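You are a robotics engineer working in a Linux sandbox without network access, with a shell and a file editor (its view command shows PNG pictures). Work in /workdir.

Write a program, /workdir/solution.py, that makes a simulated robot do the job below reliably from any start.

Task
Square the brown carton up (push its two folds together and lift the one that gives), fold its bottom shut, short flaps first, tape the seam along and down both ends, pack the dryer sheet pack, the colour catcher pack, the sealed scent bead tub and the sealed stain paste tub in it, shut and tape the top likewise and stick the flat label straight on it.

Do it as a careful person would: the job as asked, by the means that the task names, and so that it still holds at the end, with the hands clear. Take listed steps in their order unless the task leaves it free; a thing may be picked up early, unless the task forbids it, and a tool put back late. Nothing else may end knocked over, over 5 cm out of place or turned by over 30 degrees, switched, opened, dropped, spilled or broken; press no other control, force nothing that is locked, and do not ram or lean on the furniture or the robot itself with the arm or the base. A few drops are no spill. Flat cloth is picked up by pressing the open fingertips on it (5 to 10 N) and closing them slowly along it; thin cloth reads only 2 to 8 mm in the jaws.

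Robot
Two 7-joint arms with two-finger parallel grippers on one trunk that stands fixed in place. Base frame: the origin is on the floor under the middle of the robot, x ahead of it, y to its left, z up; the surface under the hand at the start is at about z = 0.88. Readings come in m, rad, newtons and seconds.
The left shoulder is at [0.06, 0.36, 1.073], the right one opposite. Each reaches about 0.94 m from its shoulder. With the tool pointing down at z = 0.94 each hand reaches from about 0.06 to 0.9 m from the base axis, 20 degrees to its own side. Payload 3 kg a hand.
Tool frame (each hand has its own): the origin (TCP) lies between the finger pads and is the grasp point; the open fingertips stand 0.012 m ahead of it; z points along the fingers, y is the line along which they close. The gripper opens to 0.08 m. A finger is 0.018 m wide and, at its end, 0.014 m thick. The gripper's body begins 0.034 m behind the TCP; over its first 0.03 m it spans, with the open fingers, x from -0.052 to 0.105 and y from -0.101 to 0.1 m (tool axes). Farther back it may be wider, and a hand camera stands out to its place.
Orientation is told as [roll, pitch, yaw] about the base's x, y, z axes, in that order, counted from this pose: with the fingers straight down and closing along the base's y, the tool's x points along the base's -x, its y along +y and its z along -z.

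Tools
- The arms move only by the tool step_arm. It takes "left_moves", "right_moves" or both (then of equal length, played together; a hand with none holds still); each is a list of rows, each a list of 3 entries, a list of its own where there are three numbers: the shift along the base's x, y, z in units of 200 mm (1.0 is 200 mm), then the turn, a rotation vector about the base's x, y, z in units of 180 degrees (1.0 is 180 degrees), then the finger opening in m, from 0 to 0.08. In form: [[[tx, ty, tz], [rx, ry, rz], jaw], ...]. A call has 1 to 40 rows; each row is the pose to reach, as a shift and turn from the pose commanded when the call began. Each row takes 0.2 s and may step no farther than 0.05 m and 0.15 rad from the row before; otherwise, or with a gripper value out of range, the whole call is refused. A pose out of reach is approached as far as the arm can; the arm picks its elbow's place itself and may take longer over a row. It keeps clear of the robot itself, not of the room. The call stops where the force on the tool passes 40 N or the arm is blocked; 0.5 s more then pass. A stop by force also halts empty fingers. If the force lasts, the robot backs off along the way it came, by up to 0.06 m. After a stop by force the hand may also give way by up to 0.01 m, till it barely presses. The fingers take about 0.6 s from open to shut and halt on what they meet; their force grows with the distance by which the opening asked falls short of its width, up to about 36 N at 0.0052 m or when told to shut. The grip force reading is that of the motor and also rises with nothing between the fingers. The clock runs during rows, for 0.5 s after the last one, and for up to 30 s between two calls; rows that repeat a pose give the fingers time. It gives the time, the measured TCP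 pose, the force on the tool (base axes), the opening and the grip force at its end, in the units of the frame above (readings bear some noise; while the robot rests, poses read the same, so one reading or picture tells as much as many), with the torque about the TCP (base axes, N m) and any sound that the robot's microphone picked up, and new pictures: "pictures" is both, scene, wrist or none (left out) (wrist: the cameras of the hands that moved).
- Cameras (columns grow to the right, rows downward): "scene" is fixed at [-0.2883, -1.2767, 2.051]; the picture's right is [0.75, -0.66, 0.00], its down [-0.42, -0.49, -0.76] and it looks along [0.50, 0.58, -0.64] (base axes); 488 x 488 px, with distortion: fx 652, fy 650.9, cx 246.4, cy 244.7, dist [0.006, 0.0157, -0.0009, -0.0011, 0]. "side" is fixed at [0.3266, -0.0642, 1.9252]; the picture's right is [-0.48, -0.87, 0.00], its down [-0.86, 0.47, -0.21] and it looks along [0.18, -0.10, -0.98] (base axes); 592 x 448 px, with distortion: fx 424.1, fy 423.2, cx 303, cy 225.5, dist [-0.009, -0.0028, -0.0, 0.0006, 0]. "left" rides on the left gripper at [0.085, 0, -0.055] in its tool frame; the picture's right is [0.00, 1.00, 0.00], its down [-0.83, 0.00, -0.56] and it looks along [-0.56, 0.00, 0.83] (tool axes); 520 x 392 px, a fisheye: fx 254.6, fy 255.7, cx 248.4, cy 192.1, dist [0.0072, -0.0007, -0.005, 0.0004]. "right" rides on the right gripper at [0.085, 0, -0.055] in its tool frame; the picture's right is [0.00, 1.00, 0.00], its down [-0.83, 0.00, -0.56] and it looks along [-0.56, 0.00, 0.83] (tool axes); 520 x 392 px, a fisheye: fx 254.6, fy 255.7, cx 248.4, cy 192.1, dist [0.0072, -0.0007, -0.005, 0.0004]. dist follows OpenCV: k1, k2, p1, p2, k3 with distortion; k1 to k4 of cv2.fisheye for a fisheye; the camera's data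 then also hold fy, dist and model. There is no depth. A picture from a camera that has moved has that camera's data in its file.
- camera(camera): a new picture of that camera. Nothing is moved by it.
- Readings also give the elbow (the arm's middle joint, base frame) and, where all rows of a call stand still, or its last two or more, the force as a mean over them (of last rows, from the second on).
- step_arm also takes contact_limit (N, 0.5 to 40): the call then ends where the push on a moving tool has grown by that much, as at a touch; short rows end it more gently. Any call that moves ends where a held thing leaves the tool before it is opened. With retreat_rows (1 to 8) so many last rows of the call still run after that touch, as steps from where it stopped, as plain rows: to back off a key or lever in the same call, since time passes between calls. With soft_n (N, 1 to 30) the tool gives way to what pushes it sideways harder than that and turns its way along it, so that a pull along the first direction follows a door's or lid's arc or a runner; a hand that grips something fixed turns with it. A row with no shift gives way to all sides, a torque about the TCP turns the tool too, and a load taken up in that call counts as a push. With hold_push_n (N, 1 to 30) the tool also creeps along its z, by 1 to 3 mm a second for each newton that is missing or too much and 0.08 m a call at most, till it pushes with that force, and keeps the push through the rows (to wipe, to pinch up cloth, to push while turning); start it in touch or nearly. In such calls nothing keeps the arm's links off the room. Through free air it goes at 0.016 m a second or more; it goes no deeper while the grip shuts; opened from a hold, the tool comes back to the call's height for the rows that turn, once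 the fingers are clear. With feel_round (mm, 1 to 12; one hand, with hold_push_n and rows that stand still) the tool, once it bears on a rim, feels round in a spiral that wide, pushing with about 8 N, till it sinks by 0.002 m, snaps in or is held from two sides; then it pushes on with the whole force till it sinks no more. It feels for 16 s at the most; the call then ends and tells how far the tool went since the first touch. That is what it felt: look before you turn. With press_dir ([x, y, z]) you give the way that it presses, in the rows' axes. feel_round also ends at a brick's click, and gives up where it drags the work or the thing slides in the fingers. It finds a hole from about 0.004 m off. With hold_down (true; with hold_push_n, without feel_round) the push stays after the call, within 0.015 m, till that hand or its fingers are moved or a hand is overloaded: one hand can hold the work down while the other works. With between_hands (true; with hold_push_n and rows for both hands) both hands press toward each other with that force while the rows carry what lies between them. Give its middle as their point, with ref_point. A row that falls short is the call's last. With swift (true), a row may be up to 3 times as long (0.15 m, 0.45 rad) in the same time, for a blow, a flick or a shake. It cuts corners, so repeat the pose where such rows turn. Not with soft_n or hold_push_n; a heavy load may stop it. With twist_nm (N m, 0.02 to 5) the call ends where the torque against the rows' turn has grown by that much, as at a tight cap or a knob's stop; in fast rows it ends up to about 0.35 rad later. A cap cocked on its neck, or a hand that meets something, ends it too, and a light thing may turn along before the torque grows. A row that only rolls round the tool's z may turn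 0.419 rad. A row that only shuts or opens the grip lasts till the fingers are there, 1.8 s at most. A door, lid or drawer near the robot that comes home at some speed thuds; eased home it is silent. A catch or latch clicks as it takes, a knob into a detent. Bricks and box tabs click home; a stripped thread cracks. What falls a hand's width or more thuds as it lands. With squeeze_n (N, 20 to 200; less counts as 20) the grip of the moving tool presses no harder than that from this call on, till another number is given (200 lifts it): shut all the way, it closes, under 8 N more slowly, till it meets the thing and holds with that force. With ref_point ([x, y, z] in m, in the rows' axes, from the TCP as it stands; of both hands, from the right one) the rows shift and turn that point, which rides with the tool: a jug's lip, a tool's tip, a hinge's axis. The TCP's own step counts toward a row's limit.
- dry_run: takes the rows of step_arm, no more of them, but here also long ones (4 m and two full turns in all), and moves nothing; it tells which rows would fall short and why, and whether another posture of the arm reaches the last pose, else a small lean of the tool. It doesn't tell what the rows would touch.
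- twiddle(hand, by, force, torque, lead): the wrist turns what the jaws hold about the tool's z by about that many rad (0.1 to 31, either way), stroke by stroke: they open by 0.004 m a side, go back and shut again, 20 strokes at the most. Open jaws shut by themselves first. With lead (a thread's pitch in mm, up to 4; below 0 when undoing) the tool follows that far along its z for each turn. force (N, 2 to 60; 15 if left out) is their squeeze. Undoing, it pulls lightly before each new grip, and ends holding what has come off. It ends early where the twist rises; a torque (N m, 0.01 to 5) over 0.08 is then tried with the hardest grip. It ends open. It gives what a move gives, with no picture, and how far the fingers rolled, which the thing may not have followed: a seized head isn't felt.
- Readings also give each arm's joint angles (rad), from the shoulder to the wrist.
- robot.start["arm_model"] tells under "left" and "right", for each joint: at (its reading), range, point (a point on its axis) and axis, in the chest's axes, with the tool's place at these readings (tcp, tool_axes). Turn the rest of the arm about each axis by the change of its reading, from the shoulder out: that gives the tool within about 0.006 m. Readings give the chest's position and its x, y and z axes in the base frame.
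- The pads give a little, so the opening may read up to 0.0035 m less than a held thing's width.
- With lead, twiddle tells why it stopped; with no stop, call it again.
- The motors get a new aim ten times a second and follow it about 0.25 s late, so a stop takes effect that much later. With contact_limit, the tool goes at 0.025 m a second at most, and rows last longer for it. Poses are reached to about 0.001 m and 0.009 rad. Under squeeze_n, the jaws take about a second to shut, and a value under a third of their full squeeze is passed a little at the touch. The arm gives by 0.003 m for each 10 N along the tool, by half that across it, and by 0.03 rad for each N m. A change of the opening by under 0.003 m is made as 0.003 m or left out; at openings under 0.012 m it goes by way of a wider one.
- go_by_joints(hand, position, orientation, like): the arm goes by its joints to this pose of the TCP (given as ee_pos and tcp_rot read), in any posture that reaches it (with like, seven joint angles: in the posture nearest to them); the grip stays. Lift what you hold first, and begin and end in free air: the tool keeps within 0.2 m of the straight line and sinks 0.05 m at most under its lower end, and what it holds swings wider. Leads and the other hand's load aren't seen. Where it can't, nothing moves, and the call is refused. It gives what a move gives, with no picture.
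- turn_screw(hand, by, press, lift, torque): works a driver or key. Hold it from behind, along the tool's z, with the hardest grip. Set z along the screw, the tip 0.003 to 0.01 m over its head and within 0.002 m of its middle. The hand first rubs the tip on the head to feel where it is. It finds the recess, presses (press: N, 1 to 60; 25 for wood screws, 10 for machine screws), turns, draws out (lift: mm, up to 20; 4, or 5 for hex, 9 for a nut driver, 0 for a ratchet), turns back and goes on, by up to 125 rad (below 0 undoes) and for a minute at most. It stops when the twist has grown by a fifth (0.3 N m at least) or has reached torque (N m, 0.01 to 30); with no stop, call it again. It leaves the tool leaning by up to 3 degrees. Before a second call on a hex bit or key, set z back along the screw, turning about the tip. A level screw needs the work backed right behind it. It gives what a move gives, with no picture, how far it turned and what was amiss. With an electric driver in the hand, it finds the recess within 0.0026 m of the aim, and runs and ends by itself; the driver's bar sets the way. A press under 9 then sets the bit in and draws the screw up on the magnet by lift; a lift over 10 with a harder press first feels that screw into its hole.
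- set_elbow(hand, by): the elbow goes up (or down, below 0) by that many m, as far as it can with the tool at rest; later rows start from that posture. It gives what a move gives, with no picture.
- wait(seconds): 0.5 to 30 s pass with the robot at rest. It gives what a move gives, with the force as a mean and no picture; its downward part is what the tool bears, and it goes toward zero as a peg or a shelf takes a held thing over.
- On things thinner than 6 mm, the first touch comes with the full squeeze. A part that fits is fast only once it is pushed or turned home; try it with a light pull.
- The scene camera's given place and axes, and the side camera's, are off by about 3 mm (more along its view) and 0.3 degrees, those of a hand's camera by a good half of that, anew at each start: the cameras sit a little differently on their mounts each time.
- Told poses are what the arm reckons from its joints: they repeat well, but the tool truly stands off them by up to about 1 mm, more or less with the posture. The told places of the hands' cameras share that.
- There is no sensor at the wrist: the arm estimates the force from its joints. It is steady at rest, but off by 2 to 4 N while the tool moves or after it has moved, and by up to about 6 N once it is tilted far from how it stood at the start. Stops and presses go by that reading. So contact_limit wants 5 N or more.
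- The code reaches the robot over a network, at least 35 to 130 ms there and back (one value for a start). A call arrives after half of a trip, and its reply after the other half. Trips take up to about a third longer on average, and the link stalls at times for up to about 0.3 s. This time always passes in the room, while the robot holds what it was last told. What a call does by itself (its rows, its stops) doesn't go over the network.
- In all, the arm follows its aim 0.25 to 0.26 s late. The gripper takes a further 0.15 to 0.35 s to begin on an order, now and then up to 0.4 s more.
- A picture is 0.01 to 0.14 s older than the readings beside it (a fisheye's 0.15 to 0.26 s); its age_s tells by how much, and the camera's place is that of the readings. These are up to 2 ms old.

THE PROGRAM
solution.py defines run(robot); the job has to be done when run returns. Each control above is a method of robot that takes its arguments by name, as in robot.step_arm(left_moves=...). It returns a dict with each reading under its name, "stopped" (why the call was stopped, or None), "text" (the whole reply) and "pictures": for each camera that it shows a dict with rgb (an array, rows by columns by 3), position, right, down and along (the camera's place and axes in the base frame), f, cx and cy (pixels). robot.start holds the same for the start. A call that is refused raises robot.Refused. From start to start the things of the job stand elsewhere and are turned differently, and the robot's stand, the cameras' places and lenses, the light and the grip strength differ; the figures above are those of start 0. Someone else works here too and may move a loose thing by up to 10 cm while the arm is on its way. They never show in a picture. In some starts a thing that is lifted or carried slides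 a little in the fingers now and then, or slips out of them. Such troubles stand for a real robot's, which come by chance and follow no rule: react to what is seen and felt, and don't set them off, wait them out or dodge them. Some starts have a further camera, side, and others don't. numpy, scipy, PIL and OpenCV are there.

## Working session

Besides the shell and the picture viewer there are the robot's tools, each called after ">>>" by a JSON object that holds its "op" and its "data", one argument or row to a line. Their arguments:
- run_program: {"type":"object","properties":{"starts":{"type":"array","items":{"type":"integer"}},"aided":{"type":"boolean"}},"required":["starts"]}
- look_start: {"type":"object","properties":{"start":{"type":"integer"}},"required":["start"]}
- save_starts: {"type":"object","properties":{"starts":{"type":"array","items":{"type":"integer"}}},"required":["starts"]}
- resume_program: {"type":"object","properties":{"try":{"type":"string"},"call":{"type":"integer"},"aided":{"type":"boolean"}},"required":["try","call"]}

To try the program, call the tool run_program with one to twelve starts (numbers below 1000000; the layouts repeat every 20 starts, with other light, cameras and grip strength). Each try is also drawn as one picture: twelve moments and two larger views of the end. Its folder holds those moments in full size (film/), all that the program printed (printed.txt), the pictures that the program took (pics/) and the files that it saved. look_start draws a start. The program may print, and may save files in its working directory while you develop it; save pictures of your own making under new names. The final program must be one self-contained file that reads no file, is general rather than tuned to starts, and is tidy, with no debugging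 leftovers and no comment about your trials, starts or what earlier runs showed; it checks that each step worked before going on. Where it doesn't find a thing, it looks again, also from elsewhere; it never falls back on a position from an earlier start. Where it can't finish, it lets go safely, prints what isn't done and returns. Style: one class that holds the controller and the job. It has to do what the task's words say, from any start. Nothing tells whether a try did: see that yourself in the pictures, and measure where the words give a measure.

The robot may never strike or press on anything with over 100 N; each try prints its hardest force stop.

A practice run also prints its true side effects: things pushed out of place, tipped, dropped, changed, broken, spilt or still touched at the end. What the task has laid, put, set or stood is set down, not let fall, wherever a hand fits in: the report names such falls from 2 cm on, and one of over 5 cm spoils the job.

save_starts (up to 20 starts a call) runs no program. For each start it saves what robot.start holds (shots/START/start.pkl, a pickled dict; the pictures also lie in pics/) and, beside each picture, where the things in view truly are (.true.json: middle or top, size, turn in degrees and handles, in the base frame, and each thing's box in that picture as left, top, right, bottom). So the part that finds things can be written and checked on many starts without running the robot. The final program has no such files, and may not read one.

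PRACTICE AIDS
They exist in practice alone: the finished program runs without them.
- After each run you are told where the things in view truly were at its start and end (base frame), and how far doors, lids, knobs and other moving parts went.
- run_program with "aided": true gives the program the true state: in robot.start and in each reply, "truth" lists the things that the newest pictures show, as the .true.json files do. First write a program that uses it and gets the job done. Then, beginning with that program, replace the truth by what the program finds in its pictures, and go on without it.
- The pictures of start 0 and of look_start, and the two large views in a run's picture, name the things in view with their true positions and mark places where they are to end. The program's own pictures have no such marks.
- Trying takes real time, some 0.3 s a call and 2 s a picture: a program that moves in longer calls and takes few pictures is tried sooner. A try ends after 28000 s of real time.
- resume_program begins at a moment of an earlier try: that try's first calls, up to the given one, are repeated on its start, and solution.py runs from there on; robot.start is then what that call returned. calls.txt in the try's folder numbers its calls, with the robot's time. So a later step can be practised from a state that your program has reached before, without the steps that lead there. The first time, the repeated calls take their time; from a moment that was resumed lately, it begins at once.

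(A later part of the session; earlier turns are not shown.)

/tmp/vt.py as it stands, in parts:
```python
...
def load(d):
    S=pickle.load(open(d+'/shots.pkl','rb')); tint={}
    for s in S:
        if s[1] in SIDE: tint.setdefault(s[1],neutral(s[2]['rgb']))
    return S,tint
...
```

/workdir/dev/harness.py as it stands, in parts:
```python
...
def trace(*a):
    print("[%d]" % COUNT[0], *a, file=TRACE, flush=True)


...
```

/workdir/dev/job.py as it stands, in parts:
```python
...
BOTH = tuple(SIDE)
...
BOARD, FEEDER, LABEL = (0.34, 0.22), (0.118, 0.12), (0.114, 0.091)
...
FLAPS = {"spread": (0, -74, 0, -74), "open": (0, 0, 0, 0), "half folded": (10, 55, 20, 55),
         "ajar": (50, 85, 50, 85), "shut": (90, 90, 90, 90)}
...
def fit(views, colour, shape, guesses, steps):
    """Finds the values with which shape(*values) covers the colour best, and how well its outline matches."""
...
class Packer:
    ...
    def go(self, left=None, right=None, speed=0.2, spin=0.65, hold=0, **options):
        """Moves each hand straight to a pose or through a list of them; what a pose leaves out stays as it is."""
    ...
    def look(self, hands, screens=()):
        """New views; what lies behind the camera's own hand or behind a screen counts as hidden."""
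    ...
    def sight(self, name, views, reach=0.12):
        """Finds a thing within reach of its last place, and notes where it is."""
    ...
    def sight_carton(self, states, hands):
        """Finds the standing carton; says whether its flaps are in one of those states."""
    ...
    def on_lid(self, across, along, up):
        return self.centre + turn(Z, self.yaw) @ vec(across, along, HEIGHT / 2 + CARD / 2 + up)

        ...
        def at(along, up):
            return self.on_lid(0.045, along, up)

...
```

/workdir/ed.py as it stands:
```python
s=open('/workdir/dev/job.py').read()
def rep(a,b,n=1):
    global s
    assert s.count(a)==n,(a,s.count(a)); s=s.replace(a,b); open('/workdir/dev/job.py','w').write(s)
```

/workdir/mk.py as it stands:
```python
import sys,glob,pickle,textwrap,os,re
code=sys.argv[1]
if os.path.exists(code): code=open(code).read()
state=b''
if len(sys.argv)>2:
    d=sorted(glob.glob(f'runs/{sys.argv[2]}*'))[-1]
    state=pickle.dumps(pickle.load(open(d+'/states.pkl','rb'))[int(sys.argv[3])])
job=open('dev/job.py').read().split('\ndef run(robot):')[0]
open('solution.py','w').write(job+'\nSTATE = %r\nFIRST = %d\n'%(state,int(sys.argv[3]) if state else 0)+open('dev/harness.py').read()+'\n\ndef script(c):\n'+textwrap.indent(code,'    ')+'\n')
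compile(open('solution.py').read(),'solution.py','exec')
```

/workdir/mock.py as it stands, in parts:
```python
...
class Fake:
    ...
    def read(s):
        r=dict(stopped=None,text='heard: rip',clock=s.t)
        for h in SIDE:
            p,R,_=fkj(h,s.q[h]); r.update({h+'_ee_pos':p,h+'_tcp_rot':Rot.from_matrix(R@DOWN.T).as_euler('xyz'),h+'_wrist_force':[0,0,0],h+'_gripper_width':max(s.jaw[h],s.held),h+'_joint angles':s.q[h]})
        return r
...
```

```bash
cd /workdir; cat > /tmp/e.py <<'EOF'
from ed import rep
rep('''        values, match = fit(self.look(hands), "card", shape,
                            [(*place, 0, *FLAPS[state]) for place in places for state in states],
                            (0.008, 0.008, 4) + ((2, 4, 4, 4, 4) if hands == BOTH else (0,) * 5))
''','''        values, match = fit(self.look(hands), "card", shape,
                            [(*place, 0, *FLAPS[state]) for place in places for state in states],
                            (0.008, 0.008, 4) + ((0,) * 5 if states == ("shut",) else (2, 4, 4, 4, 4)))
''')
rep('''self.sight_carton(["shut"], ("left",))''','''self.sight_carton(("shut",), ("left",))''')
rep('''        self.go(left=(p + 0.15 * Z,), speed=0.08)
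        return R
''','''        self.go(left=(p + 0.15 * Z,), speed=0.08)
        if not self.now["left_gripper_width"] and self.sight("label", self.look(["left"]), reach=0):
            raise RuntimeError("the label has stayed on the feeder")
        return R
''')
rep('''            return self.on_lid(0.045, along, up)''','''            return self.on_lid(LABEL_ACROSS, along, up)''')
rep('''[(0.045, 0, 0)]''','''[(LABEL_ACROSS, 0, 0)]''')
rep('''BOARD, FEEDER, LABEL = (0.34, 0.22), (0.118, 0.12), (0.114, 0.091)
''','''BOARD, FEEDER, LABEL = (0.34, 0.22), (0.118, 0.12), (0.114, 0.091)
LABEL_ACROSS = 0.043    # from the seam to the middle of the label
''')
rep('''        self.go(left=[(at(0.021, 0.13), R), (at(0.021, 0.095),)], hold=3)
        self.go(left=[(at(*way),) for way in ((0.021, 0.075), (0.035, 0.055), (0.043, 0.04), (0.047, 0.025))], speed=0.04)
''','''        self.go(left=[(at(0.025, 0.13), R), (at(0.025, 0.095),)], hold=3)
        self.go(left=[(at(0.025, 0.075),), (at(0.039, 0.055),), (at(0.047, 0.04),), (at(0.051, 0.025),)], speed=0.04)
''')
rep('''        self.go(left=(at(0.047, 0.027), R, 0.012), hold=3)
        self.go(left=[(at(0.057, 0.031),), (at(0.078, 0.036),)], speed=0.02)
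''','''        self.go(left=(at(0.051, 0.027), R, 0.012), hold=3)
        self.go(left=[(at(0.061, 0.031),), (at(0.082, 0.036),)], speed=0.02)
''')
EOF
python3 /tmp/e.py 2>&1 || PYTHONPATH=. python3 /tmp/e.py; python3 mk.py "c.part(0)"
```

```text
(no output)
```

>>> {"op": "run_program", "data": {
  "starts": [1,5],
  "aided": true
}}

```text
start 1: the program ran to its end; ended at 995 s after 416 calls; force stops 0; side effects: none; picture: runs/071_start1/film.png
truly, at the start (base frame, m): brown carton middle [0.474, -0.219, 0.882], turned -95.0 degrees; dryer sheet pack middle [0.47, 0.125, 0.917], turned -90.0 degrees; brown carton inside top [0.435, -0.215, 0.976], turned -95.0 degrees; colour catcher pack middle [0.47, 0.015, 0.915], turned -90.0 degrees; sealed scent bead tub middle [0.39, 0.125, 0.916], turned -90.0 degrees; sealed stain paste tub middle [0.39, 0.015, 0.912], turned -90.0 degrees; flat label middle [0.59, 0.07, 0.967], turned -90.0 degrees; label feeder middle [0.616, 0.07, 0.929], turned -90.0 degrees; carton leaflet middle [0.756, -0.266, 1.013], turned -90.0 degrees; brown carton back top flap middle [0.55, -0.411, 0.892], turned to 0.0 degrees (shut 90.0, open 0.0); brown carton right top flap middle [0.545, -0.423, 0.885], turned to -0.0 degrees (shut 90.0, open 0.0); brown carton left top flap middle [0.564, -0.214, 0.889], turned to 0.0 degrees (shut 90.0, open 0.0); brown carton front top flap middle [0.566, -0.227, 0.882], turned to 0.0 degrees (shut 90.0, open 0.0); supplies work board middle [0.515, 0.07, 0.886], turned -90.0 degrees; brown carton back wall middle [0.458, -0.403, 0.892], turned to 178.0 degrees (shut 90.0, open 0.0); brown carton right wall middle [0.457, -0.416, 0.885], turned to 2.0 degrees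 (shut 90.0, open 0.0)
truly, at the end (base frame, m): brown carton middle [0.468, -0.163, 0.927], turned -10.0 degrees; dryer sheet pack middle [0.48, -0.3, 0.912], turned 80.0 degrees; brown carton inside top [0.452, -0.255, 0.888], turned -10.0 degrees; colour catcher pack middle [0.408, -0.287, 0.91], turned 81.0 degrees; sealed scent bead tub middle [0.499, -0.221, 0.911], turned -68.0 degrees; sealed stain paste tub middle [0.418, -0.208, 0.907], turned -74.0 degrees; flat label middle [0.458, -0.216, 0.975], turned -101.0 degrees; brown carton right top flap middle [0.511, -0.266, 0.969], turned to 89.9 degrees (shut 90.0, open 0.0); brown carton front top flap middle [0.46, -0.209, 0.973], turned to 90.2 degrees (shut 90.0, open 0.0); brown carton back top flap middle [0.444, -0.302, 0.973], turned to 90.2 degrees (shut 90.0, open 0.0); brown carton left top flap middle [0.393, -0.246, 0.969], turned to 89.9 degrees (shut 90.0, open 0.0); brown carton right wall middle [0.557, -0.274, 0.927], turned to 89.9 degrees (shut 90.0, open 0.0); brown carton left wall middle [0.346, -0.238, 0.927], turned to 89.9 degrees (shut 90.0, open 0.0); brown carton back wall middle [0.436, -0.349, 0.927], turned to 90.1 degrees (shut 90.0, open 0.0); brown carton front bottom flap middle [0.46, -0.209, 0.882], turned to 90.0 degrees (shut 90.0, open 0.0); brown carton back bottom flap middle [0.444, -0.302, 0.882], turned to 90.0 degrees (shut 90.0, open 0.0)
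truly, parts that move: brown carton back top flap turns from 90 (shut) to 0 (open) degrees: 0 at the start, -1.4 to 90.3 on the way, 90.2 at the end; brown carton right top flap turns from 90 (shut) to 0 (open) degrees: -0 at the start, -123.7 to 90.8 on the way, 89.9 at the end; brown carton left top flap turns from 90 (shut) to 0 (open) degrees: 0 at the start, -121 to 91.7 on the way, 89.9 at the end; brown carton front top flap turns from 90 (shut) to 0 (open) degrees: 0 at the start, -2.1 to 90.3 on the way, 90.2 at the end; brown carton back wall turns from 90 (shut) to 0 (open) degrees: 178 at the start, 46.8 to 178 on the way, 90.1 at the end; brown carton right wall turns from 90 (shut) to 0 (open) degrees: 2 at the start, 2 to 133.2 on the way, 89.9 at the end; brown carton back bottom flap turns from 90 (shut) to 0 (open) degrees: 0 at the start, -0.2 to 90.3 on the way, 90 at the end; brown carton right bottom flap turns from 90 (shut) to 0 (open) degrees: -0 at the start, -0 to 90 on the way, 89.7 at the end
Done.

start 5: the program ran to its end; ended at 958 s after 433 calls; force stops 0; side effects: none; picture: runs/071_start5/film.png
truly, at the start (base frame, m): brown carton middle [0.582, -0.219, 0.882], turned -97.0 degrees; dryer sheet pack middle [0.57, 0.125, 0.917], turned -90.0 degrees; brown carton inside top [0.543, -0.214, 0.976], turned -97.0 degrees; colour catcher pack middle [0.57, 0.015, 0.915], turned -90.0 degrees; sealed scent bead tub middle [0.49, 0.125, 0.916], turned -90.0 degrees; sealed stain paste tub middle [0.49, 0.015, 0.912], turned -90.0 degrees; flat label middle [0.69, 0.07, 0.967], turned -90.0 degrees; label feeder middle [0.716, 0.07, 0.929], turned -90.0 degrees; supplies work board middle [0.615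, 0.07, 0.886], turned -90.0 degrees; brown carton back bottom flap middle [0.468, -0.391, 0.892], turned to 0.0 degrees (shut 90.0, open 0.0); brown carton back wall middle [0.56, -0.402, 0.892], turned to 178.0 degrees (shut 90.0, open 0.0); brown carton left bottom flap middle [0.496, -0.196, 0.889], turned to 0.0 degrees (shut 90.0, open 0.0); brown carton left wall middle [0.584, -0.206, 0.889], turned to 2.0 degrees (shut 90.0, open 0.0); brown carton front bottom flap middle [0.49, -0.208, 0.882], turned to 0.0 degrees (shut 90.0, open 0.0); brown carton back top flap middle [0.652, -0.413, 0.892], turned to 0.0 degrees (shut 90.0, open 0.0); brown carton left top flap middle [0.672, -0.217, 0.889], turned to 0.0 degrees (shut 90.0, open 0.0)
truly, at the end (base frame, m): brown carton middle [0.55, -0.163, 0.927], turned -10.0 degrees; dryer sheet pack middle [0.563, -0.299, 0.912], turned 80.0 degrees; brown carton inside top [0.533, -0.256, 0.888], turned -10.0 degrees; colour catcher pack middle [0.489, -0.287, 0.91], turned 80.0 degrees; sealed scent bead tub middle [0.582, -0.225, 0.911], turned -69.0 degrees; sealed stain paste tub middle [0.499, -0.209, 0.907], turned -71.0 degrees; flat label middle [0.541, -0.215, 0.975], turned -102.0 degrees; brown carton right top flap middle [0.592, -0.267, 0.969], turned to 89.9 degrees (shut 90.0, open 0.0); brown carton front top flap middle [0.542, -0.21, 0.973], turned to 90.2 degrees (shut 90.0, open 0.0); brown carton back top flap middle [0.525, -0.303, 0.973], turned to 90.2 degrees (shut 90.0, open 0.0); brown carton left top flap middle [0.474, -0.246, 0.969], turned to 89.9 degrees (shut 90.0, open 0.0); brown carton right wall middle [0.638, -0.275, 0.927], turned to 89.9 degrees (shut 90.0, open 0.0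); brown carton left wall middle [0.428, -0.238, 0.927], turned to 89.9 degrees (shut 90.0, open 0.0); brown carton back wall middle [0.517, -0.349, 0.927], turned to 90.1 degrees (shut 90.0, open 0.0); brown carton front bottom flap middle [0.542, -0.21, 0.882], turned to 90.0 degrees (shut 90.0, open 0.0); brown carton back bottom flap middle [0.525, -0.303, 0.882], turned to 90.0 degrees (shut 90.0, open 0.0)
truly, parts that move: brown carton back bottom flap turns from 90 (shut) to 0 (open) degrees: 0 at the start, 0 to 90.3 on the way, 90 at the end; brown carton back wall turns from 90 (shut) to 0 (open) degrees: 178 at the start, 46.7 to 178 on the way, 90.1 at the end; brown carton left bottom flap turns from 90 (shut) to 0 (open) degrees: 0 at the start, 0 to 90 on the way, 89.7 at the end; brown carton left wall turns from 90 (shut) to 0 (open) degrees: 2 at the start, 2 to 133.3 on the way, 89.9 at the end; brown carton front bottom flap turns from 90 (shut) to 0 (open) degrees: 0 at the start, 0 to 90.3 on the way, 90 at the end; brown carton back top flap turns from 90 (shut) to 0 (open) degrees: 0 at the start, -1.3 to 90.3 on the way, 90.2 at the end; brown carton left top flap turns from 90 (shut) to 0 (open) degrees: 0 at the start, -121.8 to 91.5 on the way, 89.9 at the end; brown carton front top flap turns from 90 (shut) to 0 (open) degrees: 0 at the start, -4.4 to 90.3 on the way, 90.2 at the end
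Trying again: stopped in row 5 (right hand): the held thing left the tool; the commanded pose is now the measured one.
Done.
```

View /workdir/runs/071_start1/film.png

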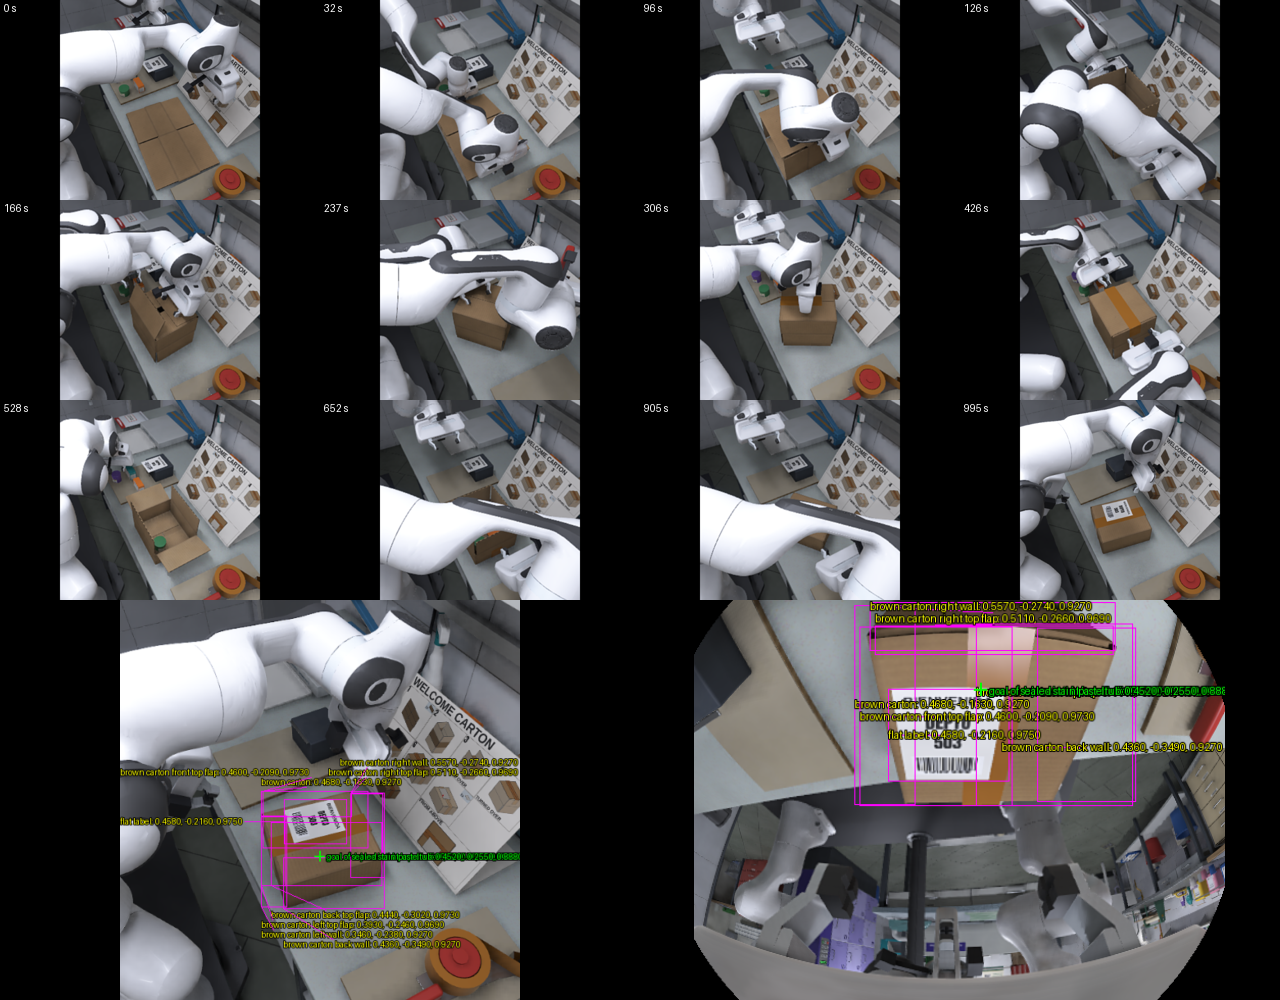

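```bash
cd /workdir; cat > tsum.py <<'EOF'
import sys,re,glob,pickle,numpy as np
for d in sorted(glob.glob(f'runs/{sys.argv[1]}*')):
    print('==',d)
    T=open(d+'/trace.txt').read().split('\n')
    step=None; info={}
    for l in T:
        m=re.search(r'STEP (\d+)',l)
        if m: step=int(m.group(1)); info[step]=dict(F=0,h=[],m=1,x=[],n=l.split()[0]); continue
        if step is None: continue
        for f in re.findall(r'F\[([^\]]*)\]',l):
            v=np.linalg.norm(eval('['+f+']'))
            if v>info[step]['F']: info[step]['F']=v; info[step]['at']=l.split()[1].split(':')[-1]
        m=re.search(r'match ([-\d.]+)',l)
        if m: info[step]['m']=min(info[step]['m'],float(m.group(1)))
        m=re.search(r'heard[^|]*',l)
        if m: info[step]['h'].append(l.split()[1].split(':')[-1]+':'+''.join(w[0] for w in re.findall(r'rip|snap|thud|click|crack|\bknock',m.group(0))))
        if 'LET GO' in l or 'stopped' in l or 'out of reach' in l or 'short' in l.split('t=')[-1] and 'STEP' not in l: info[step]['x'].append(l[:200])
    print(' '.join('%d%s:F%.0f@%s,m%.2f%s'%(k,v['n'],v['F'],v.get('at'),v['m'],(' '+' '.join(v['h'])) if v['h'] else '')+' |' for k,v in info.items()))
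    for k,v in info.items():
        for x in v['x']: print('  ',k,x)
EOF
python3 tsum.py 071; grep -h "check_label" runs/071*/trace.txt
```

```text
== runs/071_start1
0[0]:F4@289,m0.53 | 1[5]:F31@515,m0.63 | 2[34]:F13@563,m0.63 | 3[48]:F14@647,m0.64 | 4[62]:F12@601,m0.65 | 5[73]:F20@740,m0.66 749:r 756:r 758:rr 760:rr 761:s | 6[106]:F9@600,m0.70 | 7[119]:F18@740,m0.69 749:r 756:r 758:rr 760:rr 761:s | 8[151]:F9@600,m0.64 | 9[162]:F11@563,m0.63 | 10[176]:F5@289,m0.63 | 11[184]:F5@850,m0.48 | 12[269]:F5@289,m0.63 | 13[280]:F15@650,m0.62 | 14[294]:F13@601,m0.63 | 15[305]:F21@740,m0.72 749:rsr 729:r 758:rr 760:rr 761:s | 16[338]:F9@600,m0.73 | 17[351]:F22@740,m0.71 749:rsr 729:r 758:rr 760:rr 761:s | 18[383]:F11@600,m0.68 | 19[394]:F13@896,m0.57 | 20[415]:F0@None,m0.75 |
   1 [10] square_up:505/drag_flat:462 t=19 r F[-2, -1, -2] w80.2 stopped in row 1 (right hand): the force on the tool changed by as much as was asked; the commanded pose now lies on the row's line, as far 
== runs/071_start5
0[0]:F1@289,m0.53 | 1[5]:F24@515,m0.61 | 2[34]:F11@563,m0.61 | 3[48]:F14@650,m0.69 | 4[62]:F14@601,m0.69 | 5[73]:F19@740,m0.69 749:r 729:r 758:rr 760:rr 761:s | 6[105]:F10@601,m0.71 | 7[118]:F18@740,m0.69 749:r 729:r 758:rr 760:rr 761:s | 8[152]:F11@601,m0.67 | 9[163]:F11@564,m0.66 | 10[177]:F5@676,m0.68 | 11[185]:F5@853,m0.54 850:t | 12[286]:F3@689,m0.67 | 13[297]:F13@650,m0.67 | 14[311]:F13@601,m0.67 | 15[322]:F22@740,m0.75 749:rsr 756:r 758:rr 760:rr 761:s | 16[355]:F12@600,m0.76 | 17[368]:F21@740,m0.75 749:rsr 756:r 758:rr 760:rr 761:s | 18[400]:F13@600,m0.72 | 19[411]:F13@896,m0.57 | 20[432]:F0@None,m0.74 |
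   1 [10] square_up:505/drag_flat:462 t=16 r F[2, -1, 1] w80.0 stopped in row 1 (right hand): the force on the tool changed by as much as was asked; the commanded pose now lies on the row's line, as far al
   11 [219] pack:873/pack_one:850 t=505 r F[1, -1, 1] w24.2 heard: thud | stopped in row 5 (right hand): the held thing left the tool; the commanded pose is now the measured one
   11 [219] LET GO RuntimeError: stopped in row 5 (right hand): the held thing left the tool; the commanded pose is now the measured one
[416] FIT#87 check_label:931 not card [ 0.0422  0.003  -0.5   ] match 0.75 0.1s
[433] FIT#91 check_label:931 not card [0.0435 0.0014 0.0625] match 0.74 0.1s
```

```bash
cd /workdir; sed -n '/STEP 11/,/STEP 12/p' runs/071_start5/trace.txt | cut -c1-170 | sed -n 28,90p; sed -n 846,856p solution.py
```

```text
[200] pack:873/pack_one:850 t=478 r F[1, -2, -3] w52.3 
[201] pack:873/pack_one:852 t=479 r F[2, -1, 0] w52.3 
[202] pack:873/pack_one:853 t=482 r F[0, 0, 2] w52.3 
[203] pack:873/pack_one:856 t=483 r F[0, 0, 2] w65.1 
[204] pack:873/pack_one:858 t=484 r F[0, 0, 0] w65.1 
[205] FIT#42 pack:873/pack_one:860 stain paste tub [ 0.4874 -0.335   0.    ] match 0.56 0.2s
[205]    ERR stain paste tub [-2.6  2. ] -29.0 tilt 0 z 0.907
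[206] pack:873/pack_one:861 t=487 r F[2, -1, -1] w80.0 
[207] pack:873/pack_one:827 t=491 l F[0, 0, 0] w79.6 r F[1, -1, 1] w80.0 
[208] pack:873/pack_one:829 t=494 r F[1, -1, 0] w80.0 
[209] FIT#43 pack:873/pack_one:830 scent bead tub [0.4903 0.1251 0.    ] match 0.71 0.2s
[209]    ERR scent bead tub [0.3 0.1] -90.0 tilt 0 z 0.916
[210] pack_one:833/pick:417 t=495 r F[1, 0, -1] w71.0 
[211] FIT#44 pack_one:833/pick:418 scent bead tub [0.4893 0.1236 0.    ] match 0.66 0.3s
[211]    ERR scent bead tub [-0.7 -1.4] -90.0 tilt 0 z 0.916
[212] pack_one:833/pick:417 t=497 r F[2, -2, 0] w71.0 
[213] FIT#45 pack_one:833/pick:418 scent bead tub [0.4893 0.1228 0.    ] match 0.57 0.2s
[213]    ERR scent bead tub [-0.7 -2.2] -90.0 tilt 0 z 0.916
[214] pack_one:833/pick:417 t=498 r F[-1, 0, 1] w71.0 
[215] FIT#46 pack_one:833/pick:418 scent bead tub [0.4889 0.1243 0.    ] match 0.55 0.2s
[215]    ERR scent bead tub [-1.1 -0.7] -90.0 tilt 0 z 0.916
[216] pack_one:833/pick:424 t=500 r F[1, 1, 1] w71.0 
[217] pack_one:833/pick:427 t=502 r F[1, 0, 1] w48.0 
[218] pack:873/pack_one:849 t=504 r F[1, -1, 0] w48.0 
[219] pack:873/pack_one:850 t=505 r F[1, -1, 1] w24.2 heard: thud | stopped in row 5 (right hand): the held thing left the tool; the commanded pose is now the measured on
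[219] LET GO RuntimeError: stopped in row 5 (right hand): the held thing left the tool; the commanded pose is now the measured one
[221] let_go:1118/let_go:940 t=507 l F[0, 1, 2] w79.6 r F[1, -1, 2] w40.2 
[222] let_go:1118/let_go:942 t=508 l F[0, 0, 3] w79.6 r F[2, 0, 0] w40.2 
[223] pack:873/pack_one:827 t=510 l F[-1, 0, 3] w79.6 r F[2, -2, 1] w80.0 
[224] pack:873/pack_one:829 t=512 r F[1, 0, 1] w80.0 
[225] FIT#47 pack:873/pack_one:830 colour catcher pack [ 0.5701  0.0163 -0.625 ] match 0.79 0.5s
[225]    ERR colour catcher pack [0.1 1.3] -0.6 tilt 0 z 0.915
[226] pack_one:833/pick:417 t=514 r F[1, -2, 0] w55.8 
[227] FIT#48 pack_one:833/pick:418 colour catcher pack [0.571  0.0147 0.    ] match 0.72 0.4s
[227]    ERR colour catcher pack [ 1.  -0.3] 0.0 tilt 0 z 0.915
[228] pack_one:833/pick:417 t=516 r F[1, -1, 0] w53.0 
[229] FIT#49 pack_one:833/pick:418 colour catcher pack [0.571  0.014  0.3125] match 0.66 0.4s
[229]    ERR colour catcher pack [ 1. -1.] 0.3 tilt 0 z 0.915
[230] pack_one:833/pick:417 t=517 r F[0, -1, -1] w53.0 
[231] FIT#50 pack_one:833/pick:418 colour catcher pack [0.5697 0.0136 0.3125] match 0.68 0.4s
[231]    ERR colour catcher pack [-0.3 -1.4] 0.3 tilt 0 z 0.915
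[232] pack_one:833/pick:424 t=519 r F[0, -2, 0] w53.0 
[233] pack_one:833/pick:427 t=522 r F[0, -2, 0] w30.8 
[234] pack:873/pack_one:849 t=523 r F[0, 0, -1] w30.8 
[235] pack:873/pack_one:850 t=527 r F[2, 0, 0] w30.8 
[236] pack:873/pack_one:852 t=528 r F[2, -2, 0] w30.8 
[237] pack:873/pack_one:853 t=531 r F[2, -2, 1] w30.8 
[238] pack:873/pack_one:856 t=533 r F[2, -2, 1] w44.1 
[239] pack:873/pack_one:858 t=534 r F[2, -1, -1] w44.1 
[240] FIT#51 pack:873/pack_one:860 colour catcher pack [ 0.5657 -0.3323 88.5625] match 0.64 0.6s
[240]    ERR colour catcher pack [-2.3  0.7] -0.4 tilt 0 z 0.91
[241] pack:873/pack_one:861 t=537 r F[1, -2, 0] w80.0 
[242] pack:873/pack_one:827 t=539 l F[2, -1, 2] w79.6 r F[2, -1, -1] w80.0 
[243] pack:873/pack_one:829 t=541 r F[0, -2, 0] w80.0 
[244] FIT#52 pack:873/pack_one:830 dryer sheet pack [ 0.5716  0.1238 -1.5625] match 0.80 0.4s
[244]    ERR dryer sheet pack [ 1.6 -1.2] -1.6 tilt 0 z 0.917
[245] pack_one:833/pick:417 t=543 r F[1, -1, 2] w57.7 
[246] FIT#53 pack_one:833/pick:418 dryer sheet pack [ 0.5705  0.1251 -0.3125] match 0.74 0.4s
[246]    ERR dryer sheet pack [0.5 0.1] -0.3 tilt 0 z 0.917
[247] pack_one:833/pick:417 t=544 r F[0, 0, 1] w57.7 
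[248] FIT#54 pack_one:833/pick:418 dryer sheet pack [0.5701 0.1234 0.    ] match 0.65 0.4s
[248]    ERR dryer sheet pack [ 0.1 -1.6] 0.0 tilt 0 z 0.917
[249] pack_one:833/pick:417 t=546 r F[2, 0, 2] w57.7 
        inward = turn(Z, self.yaw) @ vec(-0.01 * np.sign(slot[0]), 0, 0)
        above = vec(*goal[:2], high) + inward, turn(Z, final) @ DOWN
        between = vec(*(p + goal)[:2] / 2, high), turn(Z, (yaw + final) / 2) @ DOWN
        self.move(hand, (p + 0.04 * Z,), speed=0.04)
        self.move(hand, (vec(*p[:2], high),), between, above)
        self.way_back[1].insert(0, between)
        self.move(hand, (goal + inward + 0.08 * Z, leaning), (goal + 0.055 * Z,))
        self.move(hand, (goal,), hold=1, contact_limit=12)
        if self.measured(hand)[0][2] > goal[2] + 0.01:
            raise RuntimeError(f"the {name} does not go down into the carton")
        self.move(hand, (None, None, width + 0.012), hold=2)
```

```bash
cd /workdir; grep "ERR scent" runs/071_start5/trace.txt | cut -c1-120; grep "scent bead tub \[" runs/071_start5/trace.txt | grep FIT | cut -c1-140 | tail -6; python3 - <<'EOF'
import pickle,glob,numpy as np
for f in sorted(glob.glob('/workdir/runs/064*/log.pkl'))+sorted(glob.glob('/workdir/runs/071*/log.pkl')):
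    L=pickle.load(open(f,'rb'))
    for i,(n,k,r) in enumerate(L):
        if 'left the tool' in r['text']:
            h='left' if 'left_moves' in k else 'right'
            j=i-1
            prev=[(round(L[j][2]['clock'],1),L[j][2][h+'_ee_pos'],L[j][2][h+'_gripper_width']) for j in range(i-3,i) if L[j][0]!='camera']
            print(f[14:26],i,prev,'->',round(r['clock'],1),r[h+'_ee_pos'],'thud' in r['text'])
EOF
```

```text
[187]    ERR scent bead tub [-0.1  0.5] -90.0 tilt 0 z 0.916
[209]    ERR scent bead tub [0.3 0.1] -90.0 tilt 0 z 0.916
[211]    ERR scent bead tub [-0.7 -1.4] -90.0 tilt 0 z 0.916
[213]    ERR scent bead tub [-0.7 -2.2] -90.0 tilt 0 z 0.916
[215]    ERR scent bead tub [-1.1 -0.7] -90.0 tilt 0 z 0.916
[263]    ERR scent bead tub [1.6 0.3] -90.0 tilt 0 z 0.916
[265]    ERR scent bead tub [0.2 0.5] -90.0 tilt 0 z 0.916
[267]    ERR scent bead tub [-0.9 -2. ] -90.0 tilt 0 z 0.916
[269]    ERR scent bead tub [-1.1 -0.7] -90.0 tilt 0 z 0.916
[278]    ERR scent bead tub [-0.8 -0.7] -31.0 tilt 0 z 0.911
[286]    ERR scent bead tub [-2.3 -0.7] -31.0 tilt 0 z 0.911
[263] FIT#57 pack:873/pack_one:830 scent bead tub [0.4876 0.1303 0.    ] match 0.70 0.2s
[265] FIT#58 pack_one:833/pick:418 scent bead tub [0.4862 0.1305 0.    ] match 0.65 0.2s
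[267] FIT#59 pack_one:833/pick:418 scent bead tub [0.4851 0.128  0.    ] match 0.58 0.2s
[269] FIT#60 pack_one:833/pick:418 scent bead tub [0.4849 0.1293 0.    ] match 0.55 0.2s
[278] FIT#61 pack:873/pack_one:860 scent bead tub [ 0.4912 -0.2537  0.    ] match 0.58 0.3s
[286] FIT#64 pack:882 scent bead tub [ 0.4897 -0.2537  0.    ] match 0.54 0.2sTraceback (most recent call last):
  File "<stdin>", line 4, in <module>
ValueError: not enough values to unpack (expected 3, got 2)
```

```bash
cd /workdir; cat > slips.py <<'EOF'
import pickle,glob,sys,numpy as np
for f in sorted(g for a in sys.argv[1:] for g in glob.glob(f'/workdir/runs/{a}*/log.pkl')):
    L=pickle.load(open(f,'rb'))
    L=[e[-1] for e in L if isinstance(e[-1],dict) and 'text' in e[-1]]
    for i,r in enumerate(L):
        if 'left the tool' in r['text']:
            h='left' if '(left hand)' in r['text'] else 'right'
            prev=[(round(L[j]['clock'],1),L[j][h+'_ee_pos'][2],L[j][h+'_gripper_width']) for j in range(i-3,i)]
            print(f[14:27],i,prev,'->',round(r['clock'],1),r[h+'_ee_pos'],'thud' in r['text'])
EOF
python3 slips.py 064 071
```

```text
Traceback (most recent call last):
  File "/workdir/slips.py", line 4, in <module>
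    L=[e[-1] for e in L if isinstance(e[-1],dict) and 'text' in e[-1]]
                                      ~^^^^
KeyError: -1
```

```bash
cd /workdir; python3 - <<'EOF'
import pickle
L=pickle.load(open('/workdir/runs/064_start5/log.pkl','rb'))
print([ (type(e), e if not isinstance(e,dict) else list(e)[:30]) for e in L[:3]].__repr__()[:900])
EOF
python3 slips.py 071
```

```text
[(<class 'dict'>, ['left', 'right']), (<class 'dict'>, ['left', 'right']), (<class 'list'>, [('step_arm', {'left_moves': [[[-0.047699999999999965, -0.053600000000000037, 0.015500000000000513], [-0.017871215327323484, 0.017871215327323484, 0.029742696993932567], 0.08], [[-0.09539999999999993, -0.10720000000000007, 0.030999999999999917], [-0.03574243065464697, 0.03574243065464697, 0.059485393987865134], 0.08], [[-0.1430999999999999, -0.16079999999999997, 0.04650000000000043], [-0.05361364598197045, 0.05361364598197045, 0.08922809098179771], 0.08], [[-0.19079999999999986, -0.2144, 0.06199999999999983], [-0.07148486130929392, 0.07148486130929392, 0.11897078797573025], 0.08], [[-0.23849999999999982, -0.26799999999999996, 0.07750000000000035], [-0.08935607663661742, 0.08935607663661742, 0.14871348496966283], 0.08], [[-0.2861999999999998, -0.3216, 0.09299999999999975], [-0.1072272919639409, 0.1
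071_start5/lo 218 [(499.6, 0.9319, 0.071), (502.0, 0.932, 0.048), (503.6, 0.9719, 0.048)] -> 505.3 [0.4897, 0.0933, 1.0797] True
```

```bash
cd /workdir; python3 - <<'EOF'
import pickle,glob
for f in sorted(glob.glob('/workdir/runs/064*/log.pkl')):
    L=pickle.load(open(f,'rb'))[2]
    L=[e[-1] for e in L if e[0]!='camera']
    n=0
    for i,r in enumerate(L):
        if 'left the tool' in r['text'] or 'thud' in r['text']:
            h='left' if '(left hand)' in r['text'] else 'right'
            prev=[(round(L[j]['clock'],1),L[j][h+'_ee_pos'],L[j][h+'_gripper_width']) for j in range(i-2,i)]
            print(f[14:27],i,prev,'->',round(r['clock'],1),r[h+'_ee_pos'],'thud' in r['text'], r['stopped'][:30])
    if f.endswith('start2/log.pkl'):
        print([(round(r['clock'],1),r['left_ee_pos'],r['left_gripper_width']) for r in L if 0.01<r['left_gripper_width']<0.056 and r['left_grip_force']>5][:8])
EOF
ls runs | grep 064 | tr '\n' ' '
```

```text
064_start0 064_start1 064_start10 064_start12 064_start13 064_start2 064_start3 064_start4 064_start5 064_start6 064_start7 064_start8 Traceback (most recent call last):
  File "<stdin>", line 7, in <module>
TypeError: string indices must be integers, not 'str'
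```

```bash
cd /workdir; python3 - <<'EOF'
import pickle,glob
L=pickle.load(open('/workdir/runs/064_start5/log.pkl','rb'))
print(len(L),[type(x) for x in L])
print([type(x) for x in L[2][0]], L[2][0][-1][:300])
EOF
```

```text
3 [<class 'dict'>, <class 'dict'>, <class 'list'>]
[<class 'str'>, <class 'dict'>, <class 'dict'>, <class 'dict'>, <class 'float'>, <class 'str'>] 
```

```bash
cd /workdir; python3 - <<'EOF'
import pickle,glob
for f in sorted(glob.glob('/workdir/runs/064*/log.pkl')):
    L=pickle.load(open(f,'rb'))[2]
    L=[e[2] for e in L if e[0]!='camera']
    for i,r in enumerate(L):
        if 'left the tool' in r['text'] or 'thud' in r['text']:
            h='left' if '(left hand)' in r['text'] else 'right'
            prev=[(round(L[j]['clock'],1),L[j][h+'_ee_pos'],L[j][h+'_gripper_width']) for j in range(i-2,i)]
            print(f[14:27],i,prev,'->',round(r['clock'],1),r[h+'_ee_pos'],'thud' in r['text'], (r['stopped'] or '')[:30])
    if f.endswith('start2/log.pkl'):
        print([(round(r['clock'],1),r['left_ee_pos'],r['left_gripper_width']) for r in L if 0.01<r['left_gripper_width']<0.056 and r['left_grip_force']>5][:8])
EOF
```

```text
Traceback (most recent call last):
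  File "<stdin>", line 6, in <module>
KeyError: 'text'
```

```bash
cd /workdir; python3 - <<'EOF'
import pickle,glob
for f in sorted(glob.glob('/workdir/runs/064*/log.pkl')):
    L=pickle.load(open(f,'rb'))[2]
    L=[dict(e[2],text=e[5]) for e in L if e[0]!='camera']
    for i,r in enumerate(L):
        if 'left the tool' in r['text'] or 'thud' in r['text']:
            h='left' if '(left hand)' in r['text'] else 'right'
            prev=[(round(L[j]['clock'],1),L[j][h+'_ee_pos'],L[j][h+'_gripper_width']) for j in range(i-2,i)]
            print(f[14:27],i,prev,'->',round(r['clock'],1),r[h+'_ee_pos'],'thud' in r['text'])
    if f.endswith('start2/log.pkl'):
        print([(round(r['clock'],1),r['left_ee_pos'],r['left_gripper_width']) for r in L if 0.01<r['left_gripper_width']<0.056 and r['left_grip_force']>5][:5])
EOF
```

```text
Traceback (most recent call last):
  File "<stdin>", line 11, in <module>
KeyError: 'left_gripper_width'
```

```bash
cd /workdir; python3 - <<'EOF'
import pickle,glob
L=pickle.load(open('/workdir/runs/064_start5/log.pkl','rb'))[2]
e=L[3]; print(e[0], list(e[2])[:6], list(e[3])[:6], e[4], e[5])
for f in sorted(glob.glob('/workdir/runs/064*/log.pkl')):
    L=pickle.load(open(f,'rb'))[2]
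    L=[e for e in L if e[0]!='camera']
    for i,e in enumerate(L):
        if 'left the tool' in str(e[2:]) or 'thud' in str(e[2:]):
            print(f[14:27],i)
            for j in range(i-2,i+1): print('   ',str(L[j][2:])[:420])
EOF
```

```text
step_arm ['left', 'right'] ['left', 'right'] 7.1 
064_start4/lo 52
    ({'left': (array([0.47 , 0.125, 0.967]), array([[-1.98007571e-16,  1.00000000e+00, -2.14796446e-20],
       [ 1.00000000e+00,  2.46081639e-16, -8.79925713e-17],
       [ 8.79925713e-17,  2.14796446e-20, -1.00000000e+00]])), 'right': (array([ 0.43, -0.53,  1.2 ]), array([[-6.68792285e-17,  1.00000000e+00,  1.57341238e-17],
       [ 4.69471563e-01,  5.44589607e-17,  8.82947593e-01],
       [ 8.82947593e-01,  2.08457388
    ({'left': (array([0.47 , 0.125, 0.937]), array([[-1.98007571e-16,  1.00000000e+00, -2.14796446e-20],
       [ 1.00000000e+00,  2.46081639e-16, -8.79925713e-17],
       [ 8.79925713e-17,  2.14796446e-20, -1.00000000e+00]])), 'right': (array([ 0.43, -0.53,  1.2 ]), array([[-6.68792285e-17,  1.00000000e+00,  1.57341238e-17],
       [ 4.69471563e-01,  5.44589607e-17,  8.82947593e-01],
       [ 8.82947593e-01,  2.08457388
    ({'left': (array([0.47 , 0.125, 0.937]), array([[-1.98007571e-16,  1.00000000e+00, -2.14796446e-20],
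       [ 1.00000000e+00,  2.46081639e-16, -8.79925713e-17],
       [ 8.79925713e-17,  2.14796446e-20, -1.00000000e+00]])), 'right': (array([ 0.43, -0.53,  1.2 ]), array([[-6.68792285e-17,  1.00000000e+00,  1.57341238e-17],
       [ 4.69471563e-01,  5.44589607e-17,  8.82947593e-01],
       [ 8.82947593e-01,  2.08457388
064_start5/lo 19
    ({'left': (array([0.49 , 0.015, 0.956]), array([[-5.00000000e-01,  8.66025404e-01,  4.39776837e-17],
       [ 8.66025404e-01,  5.00000000e-01, -7.62145419e-17],
       [ 8.79925713e-17,  2.14796446e-20, -1.00000000e+00]])), 'right': (array([ 0.53, -0.53,  1.2 ]), array([[-4.41247080e-16,  1.00000000e+00, -6.31723320e-17],
       [ 4.69471563e-01,  2.73924754e-16,  8.82947593e-01],
       [ 8.82947593e-01,  3.29103388
    ({'left': (array([0.49 , 0.015, 0.926]), array([[-5.00000000e-01,  8.66025404e-01,  4.39776837e-17],
       [ 8.66025404e-01,  5.00000000e-01, -7.62145419e-17],
       [ 8.79925713e-17,  2.14796446e-20, -1.00000000e+00]])), 'right': (array([ 0.53, -0.53,  1.2 ]), array([[-4.41247080e-16,  1.00000000e+00, -6.31723320e-17],
       [ 4.69471563e-01,  2.73924754e-16,  8.82947593e-01],
       [ 8.82947593e-01,  3.29103388
    ({'left': (array([0.49 , 0.015, 0.926]), array([[-5.00000000e-01,  8.66025404e-01,  4.39776837e-17],
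       [ 8.66025404e-01,  5.00000000e-01, -7.62145419e-17],
       [ 8.79925713e-17,  2.14796446e-20, -1.00000000e+00]])), 'right': (array([ 0.53, -0.53,  1.2 ]), array([[-4.41247080e-16,  1.00000000e+00, -6.31723320e-17],
       [ 4.69471563e-01,  2.73924754e-16,  8.82947593e-01],
       [ 8.82947593e-01,  3.29103388
064_start5/lo 41
    ({'left': (array([0.57 , 0.015, 0.967]), array([[-1.77689080e-16,  1.00000000e+00,  7.75957880e-20],
       [ 1.00000000e+00,  2.66400130e-16, -2.74621408e-19],
       [ 2.74621408e-19, -7.75957880e-20, -1.00000000e+00]])), 'right': (array([ 0.53, -0.53,  1.2 ]), array([[-4.41247080e-16,  1.00000000e+00, -6.31723320e-17],
       [ 4.69471563e-01,  2.73924754e-16,  8.82947593e-01],
       [ 8.82947593e-01,  3.29103388
    ({'left': (array([0.57 , 0.015, 0.937]), array([[-1.77689080e-16,  1.00000000e+00,  7.75957880e-20],
       [ 1.00000000e+00,  2.66400130e-16, -2.74621408e-19],
       [ 2.74621408e-19, -7.75957880e-20, -1.00000000e+00]])), 'right': (array([ 0.53, -0.53,  1.2 ]), array([[-4.41247080e-16,  1.00000000e+00, -6.31723320e-17],
       [ 4.69471563e-01,  2.73924754e-16,  8.82947593e-01],
       [ 8.82947593e-01,  3.29103388
    ({'left': (array([0.57 , 0.015, 0.937]), array([[-1.77689080e-16,  1.00000000e+00,  7.75957880e-20],
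       [ 1.00000000e+00,  2.66400130e-16, -2.74621408e-19],
       [ 2.74621408e-19, -7.75957880e-20, -1.00000000e+00]])), 'right': (array([ 0.53, -0.53,  1.2 ]), array([[-4.41247080e-16,  1.00000000e+00, -6.31723320e-17],
       [ 4.69471563e-01,  2.73924754e-16,  8.82947593e-01],
       [ 8.82947593e-01,  3.29103388
```

```bash
cd /workdir; cp dev/job.py dev/job_071.py; cp dev/job.py solution.py
```

```text
(no output)
```

>>> {"op": "run_program", "data": {
  "starts": [20]
}}

```text
start 20: the program ran to its end; ended at 970 s after 417 calls; force stops 0; side effects: none; picture: runs/072_start20/film.png
truly, at the start (base frame, m): brown carton middle [0.586, -0.268, 0.882], turned -86.0 degrees; dryer sheet pack middle [0.57, 0.075, 0.917], turned -90.0 degrees; brown carton inside top [0.546, -0.27, 0.976], turned -86.0 degrees; colour catcher pack middle [0.57, -0.035, 0.915], turned -90.0 degrees; sealed scent bead tub middle [0.49, 0.075, 0.916], turned -90.0 degrees; sealed stain paste tub middle [0.49, -0.035, 0.912], turned -90.0 degrees; flat label middle [0.69, 0.02, 0.967], turned -90.0 degrees; label feeder middle [0.716, 0.02, 0.929], turned -90.0 degrees; supplies work board middle [0.615, 0.02, 0.886], turned -90.0 degrees; brown carton left bottom flap middle [0.497, -0.261, 0.889], turned to 0.0 degrees (shut 90.0, open 0.0); brown carton front bottom flap middle [0.494, -0.274, 0.882], turned to 0.0 degrees (shut 90.0, open 0.0); brown carton back bottom flap middle [0.506, -0.458, 0.892], turned to 0.0 degrees (shut 90.0, open 0.0); brown carton left wall middle [0.585, -0.255, 0.889], turned to 2.0 degrees (shut 90.0, open 0.0); brown carton right bottom flap middle [0.511, -0.471, 0.885], turned to -0.0 degrees (shut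 90.0, open 0.0); weighing tray middle [0.73, 0.37, 0.886], turned -90.0 degrees; brown carton back wall middle [0.599, -0.452, 0.892], turned to 178.0 degrees (shut 90.0, open 0.0)
truly, at the end (base frame, m): brown carton middle [0.545, -0.214, 0.927], turned -10.0 degrees; dryer sheet pack middle [0.556, -0.353, 0.912], turned 80.0 degrees; brown carton inside top [0.529, -0.307, 0.888], turned -10.0 degrees; colour catcher pack middle [0.484, -0.34, 0.91], turned 81.0 degrees; sealed scent bead tub middle [0.575, -0.274, 0.911], turned -52.0 degrees; sealed stain paste tub middle [0.494, -0.26, 0.907], turned -73.0 degrees; flat label middle [0.541, -0.264, 0.975], turned -101.0 degrees; brown carton right top flap middle [0.588, -0.318, 0.969], turned to 90.0 degrees (shut 90.0, open 0.0); brown carton front top flap middle [0.537, -0.261, 0.973], turned to 90.2 degrees (shut 90.0, open 0.0); brown carton back top flap middle [0.521, -0.354, 0.973], turned to 90.2 degrees (shut 90.0, open 0.0); brown carton left top flap middle [0.47, -0.297, 0.969], turned to 90.0 degrees (shut 90.0, open 0.0); brown carton right wall middle [0.634, -0.326, 0.927], turned to 89.9 degrees (shut 90.0, open 0.0); brown carton left wall middle [0.424, -0.29, 0.927], turned to 89.9 degrees (shut 90.0, open 0.0); brown carton back wall middle [0.513, -0.401, 0.927], turned to 90.1 degrees (shut 90.0, open 0.0); brown carton front bottom flap middle [0.537, -0.261, 0.882], turned to 90.0 degrees (shut 90.0, open 0.0); brown carton back bottom flap middle [0.521, -0.354, 0.882], turned to 90.0 degrees (shut 90.0, open 0.0)
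truly, parts that move: brown carton left bottom flap turns from 90 (shut) to 0 (open) degrees: 0 at the start, 0 to 90 on the way, 89.7 at the end; brown carton front bottom flap turns from 90 (shut) to 0 (open) degrees: 0 at the start, 0 to 90.3 on the way, 90 at the end; brown carton back bottom flap turns from 90 (shut) to 0 (open) degrees: 0 at the start, 0 to 90.3 on the way, 90 at the end; brown carton left wall turns from 90 (shut) to 0 (open) degrees: 2 at the start, 2 to 133.4 on the way, 89.9 at the end; brown carton right bottom flap turns from 90 (shut) to 0 (open) degrees: -0 at the start, -0 to 90 on the way, 89.7 at the end; brown carton back wall turns from 90 (shut) to 0 (open) degrees: 178 at the start, 46.6 to 178 on the way, 90.1 at the end; brown carton right wall turns from 90 (shut) to 0 (open) degrees: 2 at the start, 2 to 133.4 on the way, 89.9 at the end; brown carton back top flap turns from 90 (shut) to 0 (open) degrees: 0 at the start, -1.1 to 90.3 on the way, 90.2 at the end
Done.
```

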